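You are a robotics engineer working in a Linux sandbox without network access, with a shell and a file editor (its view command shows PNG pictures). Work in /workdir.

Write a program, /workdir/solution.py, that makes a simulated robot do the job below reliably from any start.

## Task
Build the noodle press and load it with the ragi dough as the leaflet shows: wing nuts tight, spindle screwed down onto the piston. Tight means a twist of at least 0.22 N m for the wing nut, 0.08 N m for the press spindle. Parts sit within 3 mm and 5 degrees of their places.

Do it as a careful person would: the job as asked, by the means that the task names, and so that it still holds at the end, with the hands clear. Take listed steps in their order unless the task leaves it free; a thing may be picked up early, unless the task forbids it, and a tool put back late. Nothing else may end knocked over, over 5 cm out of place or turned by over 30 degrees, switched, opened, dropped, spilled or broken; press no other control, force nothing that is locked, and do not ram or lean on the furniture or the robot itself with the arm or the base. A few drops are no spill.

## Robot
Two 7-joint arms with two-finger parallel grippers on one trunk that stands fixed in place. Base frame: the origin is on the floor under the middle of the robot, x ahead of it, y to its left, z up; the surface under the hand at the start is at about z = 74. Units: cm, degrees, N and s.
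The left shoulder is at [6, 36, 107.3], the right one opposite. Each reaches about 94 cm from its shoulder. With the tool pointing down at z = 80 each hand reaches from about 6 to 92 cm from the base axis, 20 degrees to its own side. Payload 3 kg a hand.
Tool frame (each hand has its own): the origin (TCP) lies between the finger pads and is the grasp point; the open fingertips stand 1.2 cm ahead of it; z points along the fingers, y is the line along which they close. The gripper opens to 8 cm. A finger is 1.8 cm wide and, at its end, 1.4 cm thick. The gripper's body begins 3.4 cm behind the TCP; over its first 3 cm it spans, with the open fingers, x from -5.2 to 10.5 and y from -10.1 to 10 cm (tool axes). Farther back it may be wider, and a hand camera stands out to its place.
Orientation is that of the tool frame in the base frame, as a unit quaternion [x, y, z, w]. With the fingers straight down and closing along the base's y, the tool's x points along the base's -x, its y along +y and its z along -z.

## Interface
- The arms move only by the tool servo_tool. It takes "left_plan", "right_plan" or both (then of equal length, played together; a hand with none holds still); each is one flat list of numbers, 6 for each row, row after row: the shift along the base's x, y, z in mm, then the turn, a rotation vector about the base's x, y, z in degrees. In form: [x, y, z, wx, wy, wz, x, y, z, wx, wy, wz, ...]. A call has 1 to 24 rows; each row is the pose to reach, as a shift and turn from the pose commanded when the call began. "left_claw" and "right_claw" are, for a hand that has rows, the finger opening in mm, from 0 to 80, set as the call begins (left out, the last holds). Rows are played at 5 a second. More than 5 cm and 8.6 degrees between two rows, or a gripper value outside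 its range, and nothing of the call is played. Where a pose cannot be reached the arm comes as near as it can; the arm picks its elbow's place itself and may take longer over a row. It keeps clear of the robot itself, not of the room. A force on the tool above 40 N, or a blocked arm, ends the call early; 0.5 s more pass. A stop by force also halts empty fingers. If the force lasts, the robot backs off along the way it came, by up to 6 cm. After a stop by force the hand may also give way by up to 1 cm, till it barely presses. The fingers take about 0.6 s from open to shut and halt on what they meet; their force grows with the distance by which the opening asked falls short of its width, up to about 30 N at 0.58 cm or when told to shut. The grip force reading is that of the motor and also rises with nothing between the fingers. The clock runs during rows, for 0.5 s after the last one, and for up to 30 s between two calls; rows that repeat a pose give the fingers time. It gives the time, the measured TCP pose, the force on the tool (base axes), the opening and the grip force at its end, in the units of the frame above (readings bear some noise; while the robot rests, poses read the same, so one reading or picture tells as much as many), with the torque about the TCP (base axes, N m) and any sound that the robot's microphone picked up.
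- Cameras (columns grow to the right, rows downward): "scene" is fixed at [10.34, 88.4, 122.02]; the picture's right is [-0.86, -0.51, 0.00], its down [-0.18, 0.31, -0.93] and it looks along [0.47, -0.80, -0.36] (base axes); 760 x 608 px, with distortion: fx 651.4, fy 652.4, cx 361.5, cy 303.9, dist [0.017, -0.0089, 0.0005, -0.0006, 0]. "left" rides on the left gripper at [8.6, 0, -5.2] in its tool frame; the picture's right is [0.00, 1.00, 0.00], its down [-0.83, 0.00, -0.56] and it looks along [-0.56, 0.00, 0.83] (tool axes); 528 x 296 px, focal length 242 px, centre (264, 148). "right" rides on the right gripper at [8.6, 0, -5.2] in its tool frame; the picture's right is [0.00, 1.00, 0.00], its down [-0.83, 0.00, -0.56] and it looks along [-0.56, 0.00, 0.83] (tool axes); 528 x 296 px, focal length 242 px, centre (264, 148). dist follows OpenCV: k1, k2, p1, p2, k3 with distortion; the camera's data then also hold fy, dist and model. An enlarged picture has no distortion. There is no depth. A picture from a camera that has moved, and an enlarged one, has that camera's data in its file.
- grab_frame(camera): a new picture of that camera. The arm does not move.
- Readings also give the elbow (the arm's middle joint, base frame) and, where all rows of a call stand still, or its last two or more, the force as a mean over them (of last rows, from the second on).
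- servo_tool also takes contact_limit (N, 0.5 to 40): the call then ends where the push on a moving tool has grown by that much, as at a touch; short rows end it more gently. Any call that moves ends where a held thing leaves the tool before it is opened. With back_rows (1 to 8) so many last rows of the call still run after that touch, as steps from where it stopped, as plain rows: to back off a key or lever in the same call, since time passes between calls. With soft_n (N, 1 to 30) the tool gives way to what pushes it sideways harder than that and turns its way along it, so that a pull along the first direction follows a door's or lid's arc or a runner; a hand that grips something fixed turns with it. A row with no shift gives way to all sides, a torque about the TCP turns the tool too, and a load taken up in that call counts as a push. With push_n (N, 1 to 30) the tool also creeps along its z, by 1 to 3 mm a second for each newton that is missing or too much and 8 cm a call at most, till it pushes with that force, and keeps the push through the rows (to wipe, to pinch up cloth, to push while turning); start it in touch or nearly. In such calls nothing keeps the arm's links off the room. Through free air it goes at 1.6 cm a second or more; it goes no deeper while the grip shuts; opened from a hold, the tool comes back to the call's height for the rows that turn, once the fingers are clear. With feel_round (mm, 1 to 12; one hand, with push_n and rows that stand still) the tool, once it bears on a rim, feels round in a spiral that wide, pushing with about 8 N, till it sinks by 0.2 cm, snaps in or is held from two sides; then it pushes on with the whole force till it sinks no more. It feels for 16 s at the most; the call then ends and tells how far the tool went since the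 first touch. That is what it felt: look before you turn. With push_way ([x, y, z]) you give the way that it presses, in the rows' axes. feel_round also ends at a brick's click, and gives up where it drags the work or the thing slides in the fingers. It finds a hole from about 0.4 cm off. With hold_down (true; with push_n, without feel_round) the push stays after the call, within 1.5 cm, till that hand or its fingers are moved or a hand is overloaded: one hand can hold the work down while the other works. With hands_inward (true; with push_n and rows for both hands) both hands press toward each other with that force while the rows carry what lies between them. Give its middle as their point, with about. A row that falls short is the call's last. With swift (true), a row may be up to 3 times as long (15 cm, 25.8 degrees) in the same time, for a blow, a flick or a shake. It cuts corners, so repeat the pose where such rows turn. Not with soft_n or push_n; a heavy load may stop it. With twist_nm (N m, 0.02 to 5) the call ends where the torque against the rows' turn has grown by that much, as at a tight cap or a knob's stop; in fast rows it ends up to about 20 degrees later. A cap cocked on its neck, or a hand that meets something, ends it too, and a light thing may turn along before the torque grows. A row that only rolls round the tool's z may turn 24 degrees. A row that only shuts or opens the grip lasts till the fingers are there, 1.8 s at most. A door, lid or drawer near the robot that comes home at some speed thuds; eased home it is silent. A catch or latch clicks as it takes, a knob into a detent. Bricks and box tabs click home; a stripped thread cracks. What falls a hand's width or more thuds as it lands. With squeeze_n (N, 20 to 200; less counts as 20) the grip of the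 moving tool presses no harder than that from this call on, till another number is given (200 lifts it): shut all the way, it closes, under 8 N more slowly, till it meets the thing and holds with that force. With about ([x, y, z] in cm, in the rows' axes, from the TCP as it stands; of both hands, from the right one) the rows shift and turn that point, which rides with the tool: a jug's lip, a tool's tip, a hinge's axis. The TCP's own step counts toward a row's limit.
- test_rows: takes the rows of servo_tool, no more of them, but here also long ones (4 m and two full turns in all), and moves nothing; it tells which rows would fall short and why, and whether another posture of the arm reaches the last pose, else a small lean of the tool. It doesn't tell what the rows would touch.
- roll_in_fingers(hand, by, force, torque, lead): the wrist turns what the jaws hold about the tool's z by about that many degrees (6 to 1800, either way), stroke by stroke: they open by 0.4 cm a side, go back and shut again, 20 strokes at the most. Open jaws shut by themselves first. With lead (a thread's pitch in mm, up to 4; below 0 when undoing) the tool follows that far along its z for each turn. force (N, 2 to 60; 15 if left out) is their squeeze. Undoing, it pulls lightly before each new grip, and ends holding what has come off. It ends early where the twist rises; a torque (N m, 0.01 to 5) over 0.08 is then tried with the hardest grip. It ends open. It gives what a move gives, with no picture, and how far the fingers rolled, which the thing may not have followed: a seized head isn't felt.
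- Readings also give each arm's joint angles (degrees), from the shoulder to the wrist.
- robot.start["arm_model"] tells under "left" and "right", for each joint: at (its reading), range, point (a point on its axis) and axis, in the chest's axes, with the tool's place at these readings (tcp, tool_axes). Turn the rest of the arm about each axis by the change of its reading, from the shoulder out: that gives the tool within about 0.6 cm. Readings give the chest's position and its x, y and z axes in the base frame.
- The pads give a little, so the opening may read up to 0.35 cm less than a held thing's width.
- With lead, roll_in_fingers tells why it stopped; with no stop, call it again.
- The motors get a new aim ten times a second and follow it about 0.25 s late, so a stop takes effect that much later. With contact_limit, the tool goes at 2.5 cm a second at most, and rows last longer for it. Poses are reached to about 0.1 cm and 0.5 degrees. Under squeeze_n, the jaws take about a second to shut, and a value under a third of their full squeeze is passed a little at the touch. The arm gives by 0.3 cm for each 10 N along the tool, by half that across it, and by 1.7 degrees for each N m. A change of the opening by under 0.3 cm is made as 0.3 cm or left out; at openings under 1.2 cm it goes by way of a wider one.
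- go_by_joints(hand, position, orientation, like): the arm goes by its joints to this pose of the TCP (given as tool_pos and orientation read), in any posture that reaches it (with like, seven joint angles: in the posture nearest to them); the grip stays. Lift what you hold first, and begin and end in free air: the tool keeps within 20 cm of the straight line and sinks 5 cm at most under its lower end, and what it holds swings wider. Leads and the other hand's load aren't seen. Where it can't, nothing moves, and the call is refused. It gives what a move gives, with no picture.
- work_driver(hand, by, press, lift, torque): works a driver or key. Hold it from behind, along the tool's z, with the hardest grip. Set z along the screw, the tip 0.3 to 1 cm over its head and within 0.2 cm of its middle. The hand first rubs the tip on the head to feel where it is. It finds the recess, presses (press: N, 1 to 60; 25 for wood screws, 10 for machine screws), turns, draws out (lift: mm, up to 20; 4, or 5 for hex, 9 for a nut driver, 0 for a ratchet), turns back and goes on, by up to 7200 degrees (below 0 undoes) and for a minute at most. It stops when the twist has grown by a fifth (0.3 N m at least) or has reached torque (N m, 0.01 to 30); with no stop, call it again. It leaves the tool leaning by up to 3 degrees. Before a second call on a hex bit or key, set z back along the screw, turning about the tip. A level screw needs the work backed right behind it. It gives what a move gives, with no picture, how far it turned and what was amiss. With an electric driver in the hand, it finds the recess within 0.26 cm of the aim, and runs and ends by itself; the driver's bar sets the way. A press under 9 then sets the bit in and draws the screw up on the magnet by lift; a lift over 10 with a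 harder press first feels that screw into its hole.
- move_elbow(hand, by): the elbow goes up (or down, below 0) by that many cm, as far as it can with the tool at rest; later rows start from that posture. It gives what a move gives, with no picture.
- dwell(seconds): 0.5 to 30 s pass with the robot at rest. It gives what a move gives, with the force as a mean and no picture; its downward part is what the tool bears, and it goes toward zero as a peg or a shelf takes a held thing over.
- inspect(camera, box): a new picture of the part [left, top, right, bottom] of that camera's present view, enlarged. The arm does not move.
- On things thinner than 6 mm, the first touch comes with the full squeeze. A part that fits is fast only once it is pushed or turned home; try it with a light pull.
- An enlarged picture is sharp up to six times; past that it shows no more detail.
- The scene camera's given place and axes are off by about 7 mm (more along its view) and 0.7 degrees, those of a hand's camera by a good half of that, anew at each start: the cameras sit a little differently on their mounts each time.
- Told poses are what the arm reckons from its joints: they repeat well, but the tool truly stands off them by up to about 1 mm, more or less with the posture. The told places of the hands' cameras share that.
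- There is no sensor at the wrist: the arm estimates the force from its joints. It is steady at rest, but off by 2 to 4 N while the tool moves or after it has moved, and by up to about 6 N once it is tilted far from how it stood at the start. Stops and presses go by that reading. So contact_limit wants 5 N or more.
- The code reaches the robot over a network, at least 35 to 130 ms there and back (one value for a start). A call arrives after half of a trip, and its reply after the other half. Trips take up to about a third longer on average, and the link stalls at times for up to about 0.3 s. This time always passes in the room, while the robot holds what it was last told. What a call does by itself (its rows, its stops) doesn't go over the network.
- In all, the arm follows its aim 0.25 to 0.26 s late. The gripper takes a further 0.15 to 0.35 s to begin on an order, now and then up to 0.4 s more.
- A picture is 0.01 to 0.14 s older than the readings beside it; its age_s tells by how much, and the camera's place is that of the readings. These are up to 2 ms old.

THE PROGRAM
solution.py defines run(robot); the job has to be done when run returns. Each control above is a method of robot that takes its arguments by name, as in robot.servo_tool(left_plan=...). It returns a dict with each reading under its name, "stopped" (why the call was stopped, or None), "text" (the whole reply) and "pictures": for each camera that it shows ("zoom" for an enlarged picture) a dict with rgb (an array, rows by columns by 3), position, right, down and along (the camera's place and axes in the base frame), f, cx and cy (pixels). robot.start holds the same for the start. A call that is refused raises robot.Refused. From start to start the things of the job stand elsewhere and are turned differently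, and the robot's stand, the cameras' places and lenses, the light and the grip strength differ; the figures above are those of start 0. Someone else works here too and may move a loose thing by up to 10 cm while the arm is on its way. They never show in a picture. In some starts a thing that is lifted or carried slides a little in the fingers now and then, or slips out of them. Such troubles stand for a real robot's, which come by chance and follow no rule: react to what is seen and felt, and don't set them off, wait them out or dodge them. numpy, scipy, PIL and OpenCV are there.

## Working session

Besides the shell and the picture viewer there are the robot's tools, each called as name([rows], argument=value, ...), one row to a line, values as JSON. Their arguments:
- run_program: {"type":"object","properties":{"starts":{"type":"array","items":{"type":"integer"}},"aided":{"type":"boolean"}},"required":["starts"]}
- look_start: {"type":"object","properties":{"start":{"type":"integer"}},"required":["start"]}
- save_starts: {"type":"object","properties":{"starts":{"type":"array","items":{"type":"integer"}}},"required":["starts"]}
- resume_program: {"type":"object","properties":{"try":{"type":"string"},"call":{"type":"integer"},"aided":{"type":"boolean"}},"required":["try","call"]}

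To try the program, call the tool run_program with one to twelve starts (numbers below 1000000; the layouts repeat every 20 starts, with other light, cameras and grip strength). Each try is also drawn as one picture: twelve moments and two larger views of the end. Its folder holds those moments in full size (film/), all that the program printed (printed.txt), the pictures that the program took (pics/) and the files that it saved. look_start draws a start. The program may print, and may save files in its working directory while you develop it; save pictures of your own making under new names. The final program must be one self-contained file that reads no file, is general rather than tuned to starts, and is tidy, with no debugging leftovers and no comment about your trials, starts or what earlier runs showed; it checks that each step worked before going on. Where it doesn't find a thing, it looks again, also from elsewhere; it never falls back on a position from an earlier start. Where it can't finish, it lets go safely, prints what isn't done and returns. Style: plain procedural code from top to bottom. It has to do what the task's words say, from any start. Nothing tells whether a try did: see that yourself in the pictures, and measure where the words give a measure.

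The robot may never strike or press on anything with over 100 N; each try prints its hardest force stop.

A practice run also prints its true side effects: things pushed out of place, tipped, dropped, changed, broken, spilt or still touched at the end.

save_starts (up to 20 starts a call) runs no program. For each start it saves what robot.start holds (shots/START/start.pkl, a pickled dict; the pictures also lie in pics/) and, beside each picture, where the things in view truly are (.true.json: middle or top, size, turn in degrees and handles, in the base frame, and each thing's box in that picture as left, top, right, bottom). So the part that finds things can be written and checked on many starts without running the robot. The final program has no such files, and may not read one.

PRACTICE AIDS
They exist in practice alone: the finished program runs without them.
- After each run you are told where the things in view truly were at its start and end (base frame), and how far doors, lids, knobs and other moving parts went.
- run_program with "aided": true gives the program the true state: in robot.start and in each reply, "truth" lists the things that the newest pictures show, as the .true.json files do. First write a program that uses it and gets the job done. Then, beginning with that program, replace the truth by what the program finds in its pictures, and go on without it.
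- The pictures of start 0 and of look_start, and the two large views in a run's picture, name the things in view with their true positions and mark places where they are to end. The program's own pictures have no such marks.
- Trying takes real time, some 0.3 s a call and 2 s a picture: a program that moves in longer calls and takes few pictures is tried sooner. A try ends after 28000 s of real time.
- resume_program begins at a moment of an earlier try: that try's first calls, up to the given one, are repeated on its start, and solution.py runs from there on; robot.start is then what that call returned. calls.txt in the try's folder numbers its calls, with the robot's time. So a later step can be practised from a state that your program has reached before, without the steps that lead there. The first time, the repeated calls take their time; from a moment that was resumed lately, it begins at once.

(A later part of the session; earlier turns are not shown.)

```bash
cd /workdir && cat src/a_head.py src/b_shapes.py
```

```text
"""Builds the noodle press and loads it with the dough, in the order of the leaflet.

Lengths are in cm and angles in degrees. A pose is a 4 x 4 matrix in the robot's base frame.
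Parts are found by fitting the edges of their known shapes to the hand cameras' pictures.
"""
from itertools import chain, islice, product

import cv2
import numpy as np
from scipy.ndimage import grey_erosion, maximum_filter1d, uniform_filter1d
from scipy.spatial import ConvexHull, cKDTree
from scipy.spatial.transform import Rotation

HANDS = ("left", "right")
UP = np.array([0.0, 0, 1])
state = {}


# ---------------------------------------------------------------- poses

def shift(x=0.0, y=0.0, z=0.0):
    pose = np.eye(4)
    pose[:3, 3] = x, y, z
    return pose


def turn(x=0.0, y=0.0, z=0.0):
    pose = np.eye(4)
    pose[:3, :3] = cv2.Rodrigues(np.radians([x, y, z]).astype(float))[0]
    return pose


def inverse(pose):
    return np.linalg.inv(pose)


def apply(pose, points):
    return np.asarray(points, float) @ pose[:3, :3].T + pose[:3, 3]


def rotation_vector(pose):
    return Rotation.from_matrix(pose[:3, :3]).as_rotvec(degrees=True)


def unit(vectors):
    return vectors / (np.linalg.norm(vectors, axis=-1, keepdims=True) + 1e-12)


def first(items):
    return items[0]


def heading(vector):
    return float(np.degrees(np.arctan2(vector[1], vector[0])))


def wrap(angle, period=360.0):
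    return (angle + period / 2) % period - period / 2


def distance(a, b):
    """The level distance between the origins of two poses."""
    return float(np.linalg.norm(a[:2, 3] - b[:2, 3]))


def lean(pose):
    """The angle between a pose's z axis and the vertical."""
    return float(np.degrees(np.arccos(np.clip(abs(pose[2, 2]), 0, 1))))


def aligned(pose, axis):
    """The pose, turned about its origin the shortest way until its z axis, or the opposite, is this one."""
    axis = axis * np.sign(pose[:3, 2] @ axis)
    across = np.cross(pose[:3, 2], axis)
    angle = np.degrees(np.arcsin(min(1.0, np.linalg.norm(across))))
    return shift(*pose[:3, 3]) @ turn(*unit(across) * angle) @ shift(*-pose[:3, 3]) @ pose


def pointing_down(place, yaw, tilt=0.0):
    """A tool pose. The camera looks along the yaw; a positive tilt raises it."""
    return shift(*place) @ turn(z=yaw) @ turn(y=tilt) @ np.diag([-1.0, 1, -1, 1])


# ---------------------------------------------------------------- shapes

def solid_of(outline, profile, holes=(), at=np.eye(4), creases=(0, -1), spacing=0.15):
    """A convex solid: an anticlockwise outline, scaled at each (height, scale) of a profile.

    It is kept as face planes and as points along its edges, each with the edge's direction, the
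    normals of the two faces that meet there and whether it is a crease, which shows even where
    it is no outline. Holes are (x, y, radius) and count only as edges on the two end faces.
    """
    outline = np.asarray(outline, float)
    rings = [np.c_[outline * scale, np.full(len(outline), height)] for height, scale in profile]
    walls = [unit(np.cross(np.roll(low, -1, 0) - low, high - low)) for low, high in zip(rings, rings[1:])]
    up = np.tile([0.0, 0, 1], (len(outline), 1))
    runs = []
    for i, (ring, below, above) in enumerate(zip(rings, [-up, *walls], [*walls, up])):
        faces = (above, below) if i else (below, above)
        runs.append((ring, np.roll(ring, -1, 0), *faces, i in creases or i - len(rings) in creases))
    for low, high, wall in zip(rings, rings[1:], walls):
        runs.append((low, high, np.roll(wall, 1, 0), wall, False))
    for x, y, radius in holes:
        rim = circle(radius, x, y)
        for (height, _), side in ((profile[0], -1), (profile[-1], 1)):
            ring, face = np.c_[rim, np.full(len(rim), height)], np.tile([0.0, 0, side], (len(rim), 1))
            runs.append((ring, np.roll(ring, -1, 0), face, face, True))
    edges = []
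    for starts, ends, faces, others, crease in runs:
        counts = np.maximum(1, np.round(np.linalg.norm(ends - starts, axis=1) / spacing)).astype(int)
        which = np.repeat(np.arange(len(starts)), counts)
        parts = np.concatenate([(np.arange(count) + 0.5) / count for count in counts])[:, None]
        vectors = [v[which] @ at[:3, :3].T for v in (unit(ends - starts), faces, others)]
        edges.append(np.c_[apply(at, starts[which] + (ends - starts)[which] * parts), *vectors, np.full(len(which), crease)])
    planes = np.vstack([*(np.c_[wall, -(wall * ring).sum(1)] for wall, ring in zip(walls, rings)),
                        [0, 0, 1, -profile[-1][0]], [0, 0, -1, profile[0][0]]])
    return {"edges": np.vstack(edges), "planes": planes @ inverse(at), "corners": apply(at, np.vstack(rings))}


def circle(radius, x=0.0, y=0.0):
    angles = np.linspace(0, 2 * np.pi, int(np.clip(radius * 20, 28, 72)), endpoint=False)
    return np.c_[np.cos(angles), np.sin(angles)] * radius / np.cos(angles[1] / 2) ** 0.5 + [x, y]


def lathe(*profile, hole=0.0, **more):
    """A round solid through the given (radius, height) points."""
    first = profile[0][0]
    return solid_of(circle(first), [(z, r / first) for r, z in profile], [(0, 0, hole)] if hole else (), **more)


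def drum(radius, bottom, top, **more):
    return lathe((radius, bottom), (radius, top), **more)


def slab(outline, bottom, top, **more):
    return solid_of(outline, [(bottom, 1), (top, 1)], **more)


def box(xs, ys, zs, **more):
    return slab([(xs[0], ys[0]), (xs[1], ys[0]), (xs[1], ys[1]), (xs[0], ys[1])], *zs, **more)


def gap_to(solid, points):
    """How far the points lie outside a solid; below zero inside."""
    return (points @ solid["planes"][:, :3].T + solid["planes"][:, 3]).max(1)


def placed(solid, pose):
    edges = solid["edges"]
    vectors = [edges[:, i:i + 3] @ pose[:3, :3].T for i in (3, 6, 9)]
    return {"edges": np.c_[apply(pose, edges[:, :3]), *vectors, edges[:, 12]], "planes": solid["planes"] @ inverse(pose),
            "corners": apply(pose, solid["corners"])}


def shape(*solids):
    """Joins solids, leaving out the edges that lie in or on another one of them."""
    edges = []
    for solid in solids:
        own = solid["edges"]
        inward = own[:, :3] - 0.03 * own[:, 6:9] + 0.03 * own[:, 9:12]
        keep = np.ones(len(own), bool)
        for other in solids:
            if other is not solid:
                keep &= gap_to(other, inward) > 0
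        edges.append(own[keep])
    corners = np.vstack([solid["corners"] for solid in solids])
    middle = (corners.min(0) + corners.max(0)) / 2
    return {"solids": solids, "edges": np.vstack(edges), "middle": middle,
            "radius": float(np.linalg.norm(corners - middle, axis=1).max())}


def three_arms(inner):
    angles = np.linspace(-np.pi / 2, np.pi / 2, 25)
    tip = np.c_[ROD_CIRCLE + 1.3 * np.cos(angles), 1.3 * np.sin(angles)]
    outline = np.vstack([[inner, -1.3], tip, [inner, 1.3]])
    return [slab(outline, 0, PLATE, holes=[(ROD_CIRCLE, 0, 0.44)], at=turn(z=a)) for a in (0, 120, 240)]


ROD_CIRCLE = 6.8
ROD_TOP = 15.92
BASE_TOP = 1.74
LEG = 5.5
SLEEVE = 6.2
PLATE = 0.8
FLANGE = 1.15
SPINDLE_BAR = 7.55
SOCKET = 0.8
RODS = [turn(z=a) @ shift(ROD_CIRCLE) for a in (0, 120, 240)]
CRADLE = BASE_TOP + LEG
BARREL = CRADLE + PLATE - FLANGE
MOUTH = BARREL + 6.0
HEAD = CRADLE + PLATE + SLEEVE

# The steps of the leaflet: each part and its place in the frame of the press base.
STEPS = [
    ("dish", shift(z=BASE_TOP)),
    *[("leg", rod @ shift(z=BASE_TOP)) for rod in RODS],
    ("cradle", shift(z=CRADLE)),
    ("barrel", shift(z=BARREL)),
    ("die", shift(z=BARREL + 0.3)),
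    ("dough", shift(z=BARREL + 0.55)),
    ("piston", shift(z=BARREL + 3.6)),
    *[("sleeve", rod @ shift(z=CRADLE + PLATE)) for rod in RODS],
    ("head plate", shift(z=HEAD)),
    *[("wing nut", rod @ shift(z=HEAD + PLATE)) for rod in RODS],
    ("spindle", shift(z=BARREL + 6.8)),
]
FILLING = ("die", "dough", "piston")
# The height at which each part first meets the press, and the lowest to which the tool can follow it.
ENTRY = {"dish": 2.2, "barrel": CRADLE + PLATE, "spindle": HEAD + 2.0, **dict.fromkeys(FILLING, MOUTH),
         **dict.fromkeys(("leg", "cradle", "sleeve", "head plate", "wing nut"), ROD_TOP)}
LOWEST = {**dict.fromkeys(("leg", "cradle"), ROD_TOP - 3.0), **dict.fromkeys(FILLING, MOUTH + 1.35)}

WING = [(0.6, 0.35), (0.9, 0.35), (1.42, 0.48), (1.98, 1.3), (2.07, 1.55), (1.97, 2.05), (1.68, 2.19),
        (1.18, 1.97), (0.6, 0.96)]

DISC = shape(lathe((8.77, -0.04), (8.77, 1.47), (8.57, BASE_TOP), creases=()), drum(4.6, BASE_TOP, 2.18, hole=4.34))
POSTS = shape(*[lathe((0.4, BASE_TOP), (0.4, ROD_TOP - 1.05), (0.4, ROD_TOP - 0.17), (0.3, ROD_TOP),
                      at=rod, creases=(1, -1), spacing=0.25) for rod in RODS])
SHAPES = {
    "base": shape(*DISC["solids"], *POSTS["solids"]),
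    "leg": shape(drum(1.15, 0, LEG, hole=0.44)),
    "dish": shape(lathe((3.85, 0), (4.98, 2.37), hole=4.68)),
    "cradle": shape(drum(4.0, 0, PLATE, hole=2.81), *three_arms(3.5)),
    "barrel": shape(drum(2.73, 0, 6.0, hole=2.55), drum(3.21, FLANGE, 1.56)),
    "die": shape(drum(2.36, 0.07, 1.15, hole=2.21)),
    "dough": shape(lathe((1.7, 0), (1.92, 0.3), (1.92, 2.77), (1.65, 3.1), creases=())),
    "piston": shape(drum(2.34, 0.1, 0.92), drum(0.78, 0.92, 3.14)),
    "sleeve": shape(drum(0.9, 0, SLEEVE, hole=0.44)),
    "head plate": shape(drum(2.6, 0, PLATE), drum(1.7, PLATE, 2.0, hole=0.73), *three_arms(2.0)),
    "wing nut": shape(drum(0.88, 0, 1.12, hole=0.4),
                      *[slab(WING, -0.15, 0.15, at=turn(z=a) @ turn(x=90)) for a in (0, 180)]),
    "spindle": shape(drum(0.7, 0, 6.6, creases=()), drum(0.98, 6.6, 8.4),
                     drum(0.67, -4.0, 4.0, at=shift(z=SPINDLE_BAR) @ turn(y=90))),
    "saucer": shape(lathe((2.6, 0), (4.2, 0.7))),
    "pad": shape(drum(3.9, 0, 1.4)),
    "block": shape(drum(3.15, 0, 4.05, hole=0.8)),
    "leaflet": shape(box((0, 0.3), (-21, 21), (0, 29.7), at=shift(z=0.2) @ turn(y=27.5), spacing=0.6)),
}
PINCHED_DOUGH = shape(solid_of(circle(1.92) * [1, 0.94], [(0, 0.89), (0.3, 1), (2.77, 1), (3.1, 0.86)], creases=()))
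BARREL_WALL = shape(*[box((2.57, 2.73), (-0.36, 0.36), (0, 6.0), at=turn(z=a), spacing=5) for a in range(0, 360, 15)])


def middle_of(kind, pose):
    return apply(pose, SHAPES[kind]["middle"])


def filled(form):
    """Points all over the surface of a shape."""
    corners = np.vstack([solid["corners"] for solid in form["solids"]])
    cell = float(np.clip(form["radius"] / 16, 0.4, 1.0))
    axes = [np.arange(low, high + cell, cell) for low, high in zip(corners.min(0), corners.max(0))]
    grid = np.stack(np.meshgrid(*axes), -1).reshape(-1, 3)
    points = [corners, form["edges"][:, :3]]
    for solid in form["solids"]:
        gaps = grid @ solid["planes"][:, :3].T + solid["planes"][:, 3]
        near = np.abs(gaps.max(1)) < cell / 2
        faces = solid["planes"][gaps[near].argmax(1), :3]
        flat = grid[near] - faces * gaps[near].max(1)[:, None]
        points.append(flat[gap_to(solid, flat) < 0.01])
    points = np.vstack(points)
    return points[np.unique(np.round(points / 0.3), axis=0, return_index=True)[1]]


CLOUDS = {kind: filled(form) for kind, form in SHAPES.items()}


def beam(section, low, high, axis):
    """A convex section, given in the other two axes in their turn, drawn out along the x or the y axis."""
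    frame = np.eye(4)
    frame[:3, :3] = np.roll(np.eye(3), -1 - axis, 1)
    return slab(section, low, high, at=frame, spacing=5)


# The gripper without its fingers, in the tool frame: body, side box, camera, stalk, flange and plug.
HAND_BODY = [
    beam([(-11, -3.1), (-6, -2.6), (-3.4, -1.8), (-3.4, 1.8), (-6, 2.6), (-11, 3.1)], -10.2, 10.2, 1),
    box((-5.2, 0), (-1.6, 1.6), (-8.3, -4.5), spacing=5),
    box((7.9, 10.9), (-1.3, 1.3), (-8.0, -4.3), spacing=5),
    beam([(-10, 2), (-8, 2), (-5.5, 9), (-7.5, 9)], -0.7, 0.7, 1),
    box((-3.6, 3.6), (-8.8, 0), (-15.5, -11), spacing=5),
    box((-2, 2), (0, 10.5), (-13, -8), spacing=5),
    drum(4.5, -22, -11, spacing=5),
]
HAND_CORNERS = np.vstack([solid["corners"] for solid in HAND_BODY])
FINGER = [(0, -3.7), (2.6, -3.7), (2.6, -2.5), (1.4, 1.2), (0, 1.2)]


def fingers(gap, margin=0.0):
    section = np.array(FINGER) + [gap / 2, 0] + margin * np.array([(-1, 0), (1, 0), (1, 0), (1, 1), (-1, 1)])
    return [beam(side, -0.95 - margin, 0.95 + margin, 0) for side in (section, section[::-1] * [-1, 1])]
```

```bash
cd /workdir && cat src/c_fit.py src/d_find.py
```

```text
# ---------------------------------------------------------------- fitting shapes to pictures

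TINT = 1.0


def prepared(raw, hand):
    """A picture with its camera's told pose and a smoothed, logarithmic copy to look for edges in."""
    told = shift(*raw["position"])
    told[:3, :3] = Rotation.from_matrix(np.array([raw["right"], raw["down"], raw["along"]]).T).as_matrix()
    smooth = cv2.GaussianBlur(np.log(raw["rgb"].astype(np.float32) + 25), (0, 0), 1.0)
    smooth += TINT * (smooth - smooth.mean(2, keepdims=True))
    grain = float(np.median(np.linalg.norm(smooth[:, 2:] - smooth[:, :-2], axis=2))) / 2
    return {"hand": hand, "told": told, "rgb": raw["rgb"], "smooth": smooth, "faint": max(0.008, 3 * grain),
            "f": raw["f"], "centre": np.array([raw["cx"], raw["cy"]]), "blockers": []}


def camera(picture):
    return picture["told"] @ state["mount"][picture["hand"]]


def project(picture, points):
    """The pixels and depths of points."""
    local = apply(inverse(camera(picture)), points)
    depth = np.maximum(local[..., 2:], 0.5)
    return picture["centre"] + picture["f"] * local[..., :2] / depth, depth[..., 0]


def in_frame(picture, pixels, border=3):
    height, width = picture["rgb"].shape[:2]
    return ((pixels > border) & (pixels < [width - border, height - border])).all(-1)


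def sample(image, pixels):
    pixels = (pixels - 0.5).astype(np.float32)
    return cv2.remap(image, pixels[..., 0], pixels[..., 1], cv2.INTER_LINEAR, borderMode=cv2.BORDER_REPLICATE)


def hidden(form, pose, eye, points, shrink):
    """Which of the points a shape hides from the eye."""
    eye, points = apply(inverse(pose), eye), apply(inverse(pose), points)
    rays = unit(points - eye)
    offset = form["middle"] - eye
    near = np.flatnonzero(offset @ offset - (rays @ offset) ** 2 < (form["radius"] + 0.3) ** 2)
    result = np.zeros(len(points), bool)
    for solid in form["solids"] if len(near) else ():
        planes = solid["planes"]
        start = planes[:, :3] @ eye + planes[:, 3] + shrink
        end = points[near] @ planes[:, :3].T + planes[:, 3] + shrink
        crossing = start / np.where(np.abs(start - end) < 1e-9, 1e-9, start - end)
        enters = np.where(start > 0, np.where(end > 0, 2.0, crossing), 0.0).max(1)
        leaves = np.where((start <= 0) & (end > 0), crossing, 1.0).min(1)
        result[near[enters < leaves]] = True
    return result


def outline_of(form, eye):
    """The edge points of a shape that show from an eye, given in the shape's own frame."""
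    edges = form["edges"]
    toward = eye - edges[:, :3]
    first, second = (edges[:, 6:9] * toward).sum(1) > 0, (edges[:, 9:12] * toward).sum(1) > 0
    edges = edges[(first != second) | (first & second & (edges[:, 12] > 0))]
    return edges[~hidden(form, np.eye(4), eye, edges[:, :3], 0.025)]


def visible_edges(picture, form, pose, blockers=()):
    """The edge points of a shape that a picture can show, and their directions, in the base frame."""
    eye = camera(picture)[:3, 3]
    edges = outline_of(form, apply(inverse(pose), eye))
    points, directions = apply(pose, edges[:, :3]), edges[:, 3:6] @ pose[:3, :3].T
    keep = in_frame(picture, project(picture, points)[0])
    for other, other_pose in [*picture["blockers"], *blockers]:
        if keep.any():
            keep[keep] = ~hidden(other, other_pose, eye, points[keep], 0.025)
    return points[keep], directions[keep]


def edge_normals(picture, points, directions):
    pixels, depth = project(picture, points)
    along = unit(project(picture, points + 0.01 * directions)[0] - pixels)
    return pixels, depth, along, np.c_[-along[:, 1], along[:, 0]]


def match_edges(picture, points, directions, reach):
    """Looks across each expected edge for a real one, no farther than reach.

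    Gives for each point the way across the edge in space, how far the real edge lies that way,
    whether there is one, and the size of a pixel there.
    """
    pixels, depth, along, across = edge_normals(picture, points, directions)
    pixel = depth / picture["f"]
    span = max(2.5, reach / np.median(pixel))
    steps = np.arange(-span - 1, span + 1.01, 0.5)
    lines = pixels[:, None] + across[:, None] * steps[:, None]
    before, middle, after = (sample(picture["smooth"], lines + k * along[:, None]) for k in (-1.5, 0, 1.5))
    profile = (before + middle + after) / 3
    slope = np.linalg.norm(profile[:, 2:] - profile[:, :-2], axis=2)
    drift = np.linalg.norm(after - before, axis=2)[:, 2:-2] / 3
    strength, steps = slope[:, 1:-1], steps[2:-2]
    peaks = (strength >= slope[:, 2:]) & (strength > slope[:, :-2]) & (strength > picture["faint"])
    peaks &= drift < 0.5 * strength
    merit = np.where(peaks, np.sqrt(np.minimum(strength, 0.1)) * np.exp(-(steps / span) ** 2), 0)
    best, rows = merit.argmax(1), np.arange(len(points))
    a, b, c = (slope[rows, best + k] for k in range(3))
    offset = steps[best] + np.clip(0.25 * (a - c) / np.minimum(a - 2 * b + c, -1e-9), -0.25, 0.25)
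    ray = (pixels - picture["centre"]) / picture["f"]
    way = np.c_[across, -(across * ray).sum(1)] @ camera(picture)[:3, :3].T
    return way, offset * pixel, merit.max(1) > 0, pixel


def edge_equations(picture, form, pose, reach, blockers=()):
    """Weighted equations way * movement = offset for the edge points of a shape in one picture."""
    points, directions = visible_edges(picture, form, pose, blockers)
    if len(points) < 8:
        return np.zeros((0, 3)), np.zeros((0, 3)), np.zeros(0), np.zeros(0), np.zeros(0, bool)
    way, offset, found, pixel = match_edges(picture, points, directions, reach)
    noise = 0.015 + 0.4 * pixel
    weight = found / (1 + (offset / np.maximum(0.4 * reach, noise)) ** 2) ** 2 / noise ** 2
    return points, way, offset, weight * min(1.0, 40 / len(points)), found & (np.abs(offset) < 0.04 + pixel)


def rigid_rows(points, way, frame):
    """How a small shift and turn (in degrees) of a frame moves points along their ways."""
    axes = frame[:3, :3]
    return np.c_[way @ axes, np.radians(np.cross(points - frame[:3, 3], way) @ axes)]


def moved(pose, frame, step):
    return frame @ shift(*step[:3]) @ turn(*step[3:]) @ inverse(frame) @ pose


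def fit(pictures, form, guess, freedom, reach=0.4, frame=None, blockers=()):
    """Fits a shape to pictures. Gives its pose and the share of its edges that were matched.

    Freedom is how far the guess may be off along and about the axes of the frame.
    """
    frame = shift(*guess[:3, 3]) if frame is None else frame
    prior = np.diag(1 / np.square(freedom))
    total, matched = np.zeros(6), []
    for share in (1, 1, 0.6, 0.6, 0.35, 0.2, 0.1):
        pose = moved(guess, frame, total)
        normal, pull, matched = prior.copy(), -prior @ total, []
        for picture in pictures:
            points, way, offset, weight, good = edge_equations(picture, form, pose, reach * share, blockers)
            rows = rigid_rows(points, way, frame @ shift(*total[:3]))
            normal += rows.T @ (rows * weight[:, None])
            pull += rows.T @ (offset * weight)
            matched.extend(good)
        if len(matched) < 20:
            return guess, 0.0
        total += np.linalg.solve(normal, pull)
    return moved(guess, frame, total), float(np.mean(matched))


def share_of(result):
    return result[1]


def best_shift(pictures, form, pose, shifts, step):
    """Tries a shape at these shifts of a pose. Gives the best pose and the contrast across its edges there."""
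    contrast, count = np.zeros(len(shifts)), np.zeros(len(shifts))
    for picture in pictures:
        edges = outline_of(form, apply(inverse(pose), camera(picture)[:3, 3]))
        edges = edges[::1 + len(edges) // 200]
        for other, other_pose in picture["blockers"]:
            edges = edges[~hidden(other, other_pose, camera(picture)[:3, 3], apply(pose, edges[:, :3]), 0.025)]
        if len(edges) < 8:
            continue
        points = apply(pose, edges[:, :3])
        _, depth, _, across = edge_normals(picture, points, edges[:, 3:6] @ pose[:3, :3].T)
        pixels = project(picture, points + shifts[:, None])[0]
        width = max(1.0, 0.7 * step * picture["f"] / float(np.median(depth)))
        smooth = cv2.GaussianBlur(picture["smooth"], (0, 0), 0.5 * width)
        change = np.linalg.norm(sample(smooth, pixels + width * across) - sample(smooth, pixels - width * across), axis=2)
        shown = in_frame(picture, pixels)
        contrast += (shown * change / (change + 0.1)).sum(1)
        count += shown.sum(1)
    score = contrast / (count + 0.2 * count.max() + 1)
    return shift(*shifts[score.argmax()]) @ pose, float(score.max())


def slid(pictures, form, pose, reach):
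    """The pose, shifted level by up to reach to where the pictures' edges match the shape's best."""
    line = np.linspace(-reach, reach, 25)
    return best_shift(pictures, form, pose, np.array([(x, y, 0) for x in line for y in line]), reach / 12)[0]


def calibrate(hand, sightings):
    """Finds how a hand's camera sits on its mount, from (picture, fitted pose) pairs of the press base.

    Each picture may be off by a small shift of its own, as the arm's posture errs. Gives the base's pose.
    """
    count = 12 + 3 * len(sightings)
    prior = np.diag(1 / np.square([0.6, 0.6, 0.6, 0.4, 0.4, 0.4, 2, 2, 0.1, 0.05, 0.05, 10] + [0.04] * (count - 12)))
    first = sightings[0][1]
    frame = shift(first[0, 3], first[1, 3], state["table"])
    guess = frame @ turn(z=heading(first[:3, 0]))
    matches = [edge_equations(picture, SHAPES["base"], pose, 0.05) for picture, pose in sightings]
    total = np.zeros(count)
    for _ in range(4):
        mount = shift(*total[:3]) @ turn(*total[3:6])
        normal, pull = prior.copy(), -prior @ total
        for i, ((picture, pose), (points, way, offset, weight, _)) in enumerate(zip(sightings, matches)):
            own = slice(12 + 3 * i, 15 + 3 * i)
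            base = shift(*total[own]) @ moved(guess, frame, total[6:12])
            base = base @ turn(z=120 * round(rotation_vector(inverse(base) @ pose)[2] / 120))
            expected = apply(camera(picture) @ inverse(picture["told"] @ mount) @ base @ inverse(pose), points)
            rows = np.zeros((len(points), count))
            rows[:, :6] = -rigid_rows(points, way, camera(picture))
            rows[:, 6:12] = rigid_rows(points, way, frame)
            rows[:, own] = way
            normal += rows.T @ (rows * weight[:, None])
            pull += rows.T @ ((offset - (way * (expected - points)).sum(1)) * weight)
        total += np.linalg.solve(normal, pull)
    state["mount"][hand] = shift(*total[:3]) @ turn(*total[3:6])
    return moved(guess, frame, total[6:12])


# ---------------------------------------------------------------- finding things on the table

def lying(radius, length):
    return shift(z=radius) @ turn(y=90) @ shift(z=-length / 2)


# The ways in which each thing can rest: its pose over a point of the table, the height of its
# plainest edges, and the turn after which it looks the same again (0 if it is round).
RESTS = {
    "leaflet": [(np.eye(4), 0.3, 360)],
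    "base": [(np.eye(4), 1.4, 120)],
    "cradle": [(shift(z=1.4), 2.2, 120), (np.eye(4), PLATE, 120)],
    "head plate": [(np.eye(4), PLATE, 120)],
    "dish": [(np.eye(4), 2.37, 0)],
    "spindle": [(shift(z=SOCKET), SPINDLE_BAR + SOCKET, 180), (turn(y=-2) @ lying(0.85, 8.4) @ turn(z=90), 0.9, 360)],
    "barrel": [(np.eye(4), 6.0, 0), (shift(z=3.0) @ turn(y=96) @ shift(z=-3), 3.0, 360)],
    "dough": [(shift(z=0.4), 3.3, 0), (np.eye(4), 2.9, 0), (lying(1.92, 3.1), 1.92, 180)],
    "piston": [(np.eye(4), 0.9, 0), (shift(z=1.92) @ turn(y=125) @ shift(z=-0.92), 1.9, 360)],
    "die": [(np.eye(4), 1.2, 0)],
    "leg": [(np.eye(4), LEG, 0), (lying(1.15, LEG), 1.15, 180)],
    "sleeve": [(np.eye(4), SLEEVE, 0), (lying(0.9, SLEEVE), 0.9, 180)],
    "wing nut": [(lying(0.86, 2.2) @ turn(z=90), 1.0, 360), (np.eye(4), 1.3, 180)],
}
WORK_AREA = (15, 100, -55, 85)
COUNTS = {"leg": 3, "sleeve": 3, "wing nut": 3}
HOLDERS = {"cradle": "pad", "dough": "saucer", "spindle": "block"}
COLOURS = {"leaflet": "pale", "base": "green", "cradle": "brass", "head plate": "brass", "dish": "steel",
           "spindle": "brown", "barrel": "brass", "dough": "brown", "piston": "brass", "die": "steel",
           "leg": "black", "sleeve": "steel", "wing nut": "steel"}


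def colour_of(picture, form, pose):
    """Warmth, greenness and lightness just inside a shape's edges, against the picture as a whole."""
    edges = outline_of(form, apply(inverse(pose), camera(picture)[:3, 3]))
    edges = edges[(edges[:, 6:9] != edges[:, 9:12]).any(1)]
    pixels = project(picture, apply(pose, edges[:, :3] - 0.12 * (edges[:, 6:9] + edges[:, 9:12])))[0]
    pixels = pixels[in_frame(picture, pixels)]
    if len(pixels) < 5:
        return np.zeros(3)
    inside = sample(picture["smooth"], pixels[None])[0]
    around = picture["smooth"][::8, ::8].reshape(-1, 3)
    around = around[np.ptp(around, axis=1) <= max(0.5, np.percentile(np.ptp(around, axis=1), 10))]
    mix = np.array([[1, 0, -1], [-1, 1, 0], [1, 1, 1]]).T / [1 + TINT, 1 + TINT, 3]
    return np.median(inside @ mix, axis=0) - np.median(around @ mix, axis=0)


def has_colour(picture, kind, pose):
    warm, green, light = colour_of(picture, SHAPES[kind], pose)
    return {"green": green > 0.06, "brass": warm > 0.5, "brown": 0.15 < warm < 0.8 and green < -0.08,
            "black": light < -0.25 and abs(warm) < 0.3, "pale": light > 0.1 and warm < 0.5,
            "steel": warm < 0.4 and abs(green) < 0.15 and light > -0.3}[COLOURS[kind]]


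def edge_map(picture, height, area, cell):
    """The edge directions of a picture laid onto a level plane, as doubled angles."""
    xs, ys = np.arange(area[0], area[1], cell), np.arange(area[2], area[3], cell)
    pixels = project(picture, np.stack(np.broadcast_arrays(xs[:, None], ys[None], height), -1))[0]
    flat = cv2.GaussianBlur(sample(picture["smooth"], pixels), (0, 0), 0.8)
    dx, dy = cv2.Sobel(flat, -1, 0, 1) / 8, cv2.Sobel(flat, -1, 1, 0) / 8
    cosine, sine = (dx * dx - dy * dy).sum(2), 2 * (dx * dy).sum(2)
    power = np.hypot(cosine, sine) + 1e-9
    scale = in_frame(picture, pixels) / (power + 0.03 * np.sqrt(power))
    return (cosine * scale).astype(np.float32), (sine * scale).astype(np.float32)


def stencil(form, pose, level, cell):
    """The doubled angles of a shape's edges near one height, as seen from straight above."""
    edges = outline_of(form, apply(inverse(pose), [0, 0, 200.0]))
    points, directions = apply(pose, edges[:, :3]), edges[:, 3:6] @ pose[:3, :3].T
    keep = (np.abs(points[:, 2] - level) < 0.95) & (np.abs(directions[:, 2]) < 0.7)
    cells = np.round(points[keep, :2] / cell).astype(int)
    angles = 2 * np.arctan2(directions[keep, 0], -directions[keep, 1])
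    half = np.abs(cells).max()
    layers = np.zeros((2, 2 * half + 1, 2 * half + 1), np.float32)
    for layer, values in zip(layers, (np.cos(angles), np.sin(angles))):
        np.add.at(layer, tuple((cells + half).T), values / len(cells))
    return layers


def covered_area(picture, height, limits):
    eye = camera(picture)
    size = np.array(picture["rgb"].shape[1::-1])
    rays = np.c_[(np.array([[0, 0], [0, 1], [1, 0], [1, 1]]) * size - picture["centre"]) / picture["f"], np.ones(4)]
    rays = rays @ eye[:3, :3].T
    corners = eye[:3, 3] + rays * ((height - eye[2, 3]) / np.minimum(rays[:, 2], -0.2))[:, None]
    low, high = np.maximum(corners.min(0)[:2], limits[::2]), np.minimum(corners.max(0)[:2], limits[1::2])
    return low[0], high[0], low[1], high[1]


def candidates(picture, kind, rest, limits):
    """Poses at which a thing's plainest edges would explain edges of the picture, with their scores."""
    resting, level, period = rest
    form = SHAPES[kind]
    cell = 0.12 if form["radius"] < 4.5 else 0.2 if form["radius"] < 20 else 0.35
    area = covered_area(picture, state["table"] + level, limits)
    if min(area[1] - area[0], area[3] - area[2]) < 2:
        return []
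    maps = edge_map(picture, state["table"] + level, area, cell)
    yaws = np.arange(0, period, 100 * cell / form["radius"] * 1.8) if period and kind != "base" else [0.0]
    if kind == "leaflet":
        yaws = np.arange(-30, 30.1, 1.5)
    best, best_yaw = np.full(maps[0].shape, -1.0), np.zeros(maps[0].shape)
    for yaw in yaws:
        layers = stencil(form, turn(z=yaw) @ resting, level, cell)
        score = sum(cv2.filter2D(a, -1, b, borderType=cv2.BORDER_CONSTANT) for a, b in zip(maps, layers))
        best_yaw[score > best] = yaw
        best = np.maximum(best, score)
    window = np.ones((2 * int(1.0 / cell) + 1,) * 2, np.uint8)
    peaks = np.argwhere((best >= cv2.dilate(best, window)) & (best > 0.18))
    found = []
    for i, j in sorted(peaks, key=lambda peak: -best[tuple(peak)])[:12]:
        pose = shift(area[0] + i * cell, area[2] + j * cell, state["table"]) @ turn(z=best_yaw[i, j]) @ resting
        if has_colour(picture, kind, pose):
            found.append((float(best[i, j]), pose))
    return found


def showing(pictures, kind, pose):
    """The pictures in which a thing at this pose would show."""
    if kind == "leaflet":
        return [p for p in pictures if len(visible_edges(p, SHAPES[kind], pose)[0]) > 15]
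    return [p for p in pictures if in_frame(p, project(p, middle_of(kind, pose))[0])]


def the(kind):
    return next(thing for thing in state["things"] if thing["kind"] == kind)


def others_than(thing):
    return [other for other in state["things"] if other is not thing]


def apart_from(thing):
    """The other things, leaving out the holder on which this one stands."""
    return [other for other in others_than(thing) if other["kind"] != HOLDERS.get(thing["kind"])
            or distance(other["pose"], thing["pose"]) > 1.5 or lean(thing["pose"]) > 10]


def solids_of(things):
    return [(SHAPES[thing["kind"]], thing["pose"]) for thing in things]


def refined(pictures, kind, pose, others, reach=0.5):
    """Fits a thing that rests on the table. Gives its pose and the share of its edges that were matched."""
    form, blockers = SHAPES[kind], solids_of(others)
    if kind == "leaflet":
        return fit(pictures, form, pose, [2, 2, 0.05, 0.05, 0.5, 5], 2 * reach, pose, blockers)
    frame = shift(*apply(pose, form["middle"])) @ turn(z=heading(pose[:3, 2]))
    if kind == "wing nut" and lean(pose) > 45:
        return fit(pictures, form, pose, [1, 1, 0.1, 8, 1, 15], reach, frame, blockers)
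    if kind == "spindle" and lean(pose) < 45:
        blockers.append((SHAPES["block"], shift(z=-SOCKET) @ pose))
    rise = 0.3 if kind in ("dough", "spindle") else 0.1
    return fit(pictures, form, pose, [1, 1, rise, 0.2, 0.2, 15], reach, frame, blockers)


def overlaps(kind, pose, others):
    """Whether a thing at this pose would stand in the place of another one."""
    points = apply(pose, np.vstack([SHAPES[kind]["edges"][::5, :3], SHAPES[kind]["middle"]]))
    for form, other in solids_of(others):
        local = apply(inverse(other), points)
        if form is SHAPES[kind] and np.linalg.norm(local[-1] - form["middle"]) < 1.2:
            return True
        if np.linalg.norm(local - form["middle"], axis=1).min() < form["radius"]:
            if min(gap_to(solid, local).min() for solid in form["solids"]) < -0.25:
                return True
    return False


def distinct(kind, results):
    kept = []
    for share, pose in sorted(results, key=first, reverse=True):
        if not overlaps(kind, pose, [{"kind": kind, "pose": other} for _, other in kept]):
            kept.append((share, pose))
    return kept


def find(pictures, kind, others, limits=WORK_AREA, rests=None):
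    """Everything in the pictures that could be of this kind, as (share of matched edges, pose), the best first."""
    seen = sorted(((score, number, pose) for number, rest in enumerate(rests or RESTS[kind]) for picture in pictures
                   for score, pose in candidates(picture, kind, rest, limits)), key=first, reverse=True)
    tried, results = [], []
    for _, number, pose in seen:
        if len(tried) >= 6 + 4 * COUNTS.get(kind, 1):
            break
        if any(number == n and distance(pose, p) < 1.0 for n, p in tried) or overlaps(kind, pose, others):
            continue
        views = showing(pictures, kind, pose)
        middle = apply(pose, [SHAPES[kind]["middle"]])
        if all(any(hidden(form, other, camera(p)[:3, 3], middle, 0)[0] for form, other in solids_of(others)) for p in views):
            continue
        tried.append((number, pose))
        if kind == "leaflet":
            pose = best_shift(views, SHAPES[kind], pose, np.arange(-30, 30, 0.4)[:, None] * pose[:3, 1], 0.6)[0]
        pose, share = refined(showing(pictures, kind, pose), kind, pose, others)
        if not overlaps(kind, pose, others):
            results.append((share, pose))
    return distinct(kind, results)


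def find_leaning(pictures, kind, others, limits):
    """Like find, for a part that may lean on something or lie on the press."""
    form, (x, y), results = SHAPES[kind], the("base")["pose"][:2, 3], []
    tilts = [np.eye(4), *(turn(z=a) @ turn(y=b) @ turn(z=-a) for a in range(0, 360, 45) for b in (11, 26))]
    press = max(limits[0], x - 10), min(limits[1], x + 10), max(limits[2], y - 10), min(limits[3], y + 10)
    for height, area in ((1.0, limits), (CRADLE + 2, press), (HEAD + 0.5, press)):
        seen = [(score, picture, level + height, pose) for resting, level, period in RESTS[kind] for picture in pictures
                for score, pose in candidates(picture, kind, (shift(z=height) @ resting, level + height, period), area)]
        for _, picture, level, pose in sorted(seen, key=first, reverse=True)[:10]:
            pivot = shift(*middle_of(kind, pose)[:2], state["table"] + level)
            ray = pivot[:3, 3] - camera(picture)[:3, 3]
            shifts = np.arange(-2.5, 2.6, 0.2)[:, None] * ray / ray[2]
            pose = max((best_shift(pictures, form, pivot @ tilt @ inverse(pivot) @ pose, shifts, 0.2) for tilt in tilts), key=share_of)[0]
            pose, share = fit(pictures, form, pose, [1, 1, 1, 12, 12, 12], 0.6, shift(*middle_of(kind, pose)), solids_of(others))
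            points = apply(pose, CLOUDS[kind])
            printed = np.median(gap_to(SHAPES["leaflet"]["solids"][0], apply(inverse(the("leaflet")["pose"]), points))) < 2.5
            if not printed and not overlaps(kind, pose, others) and points[:, 2].min() > state["table"] - 0.3:
                results.append((share, pose))
    return distinct(kind, results)
```

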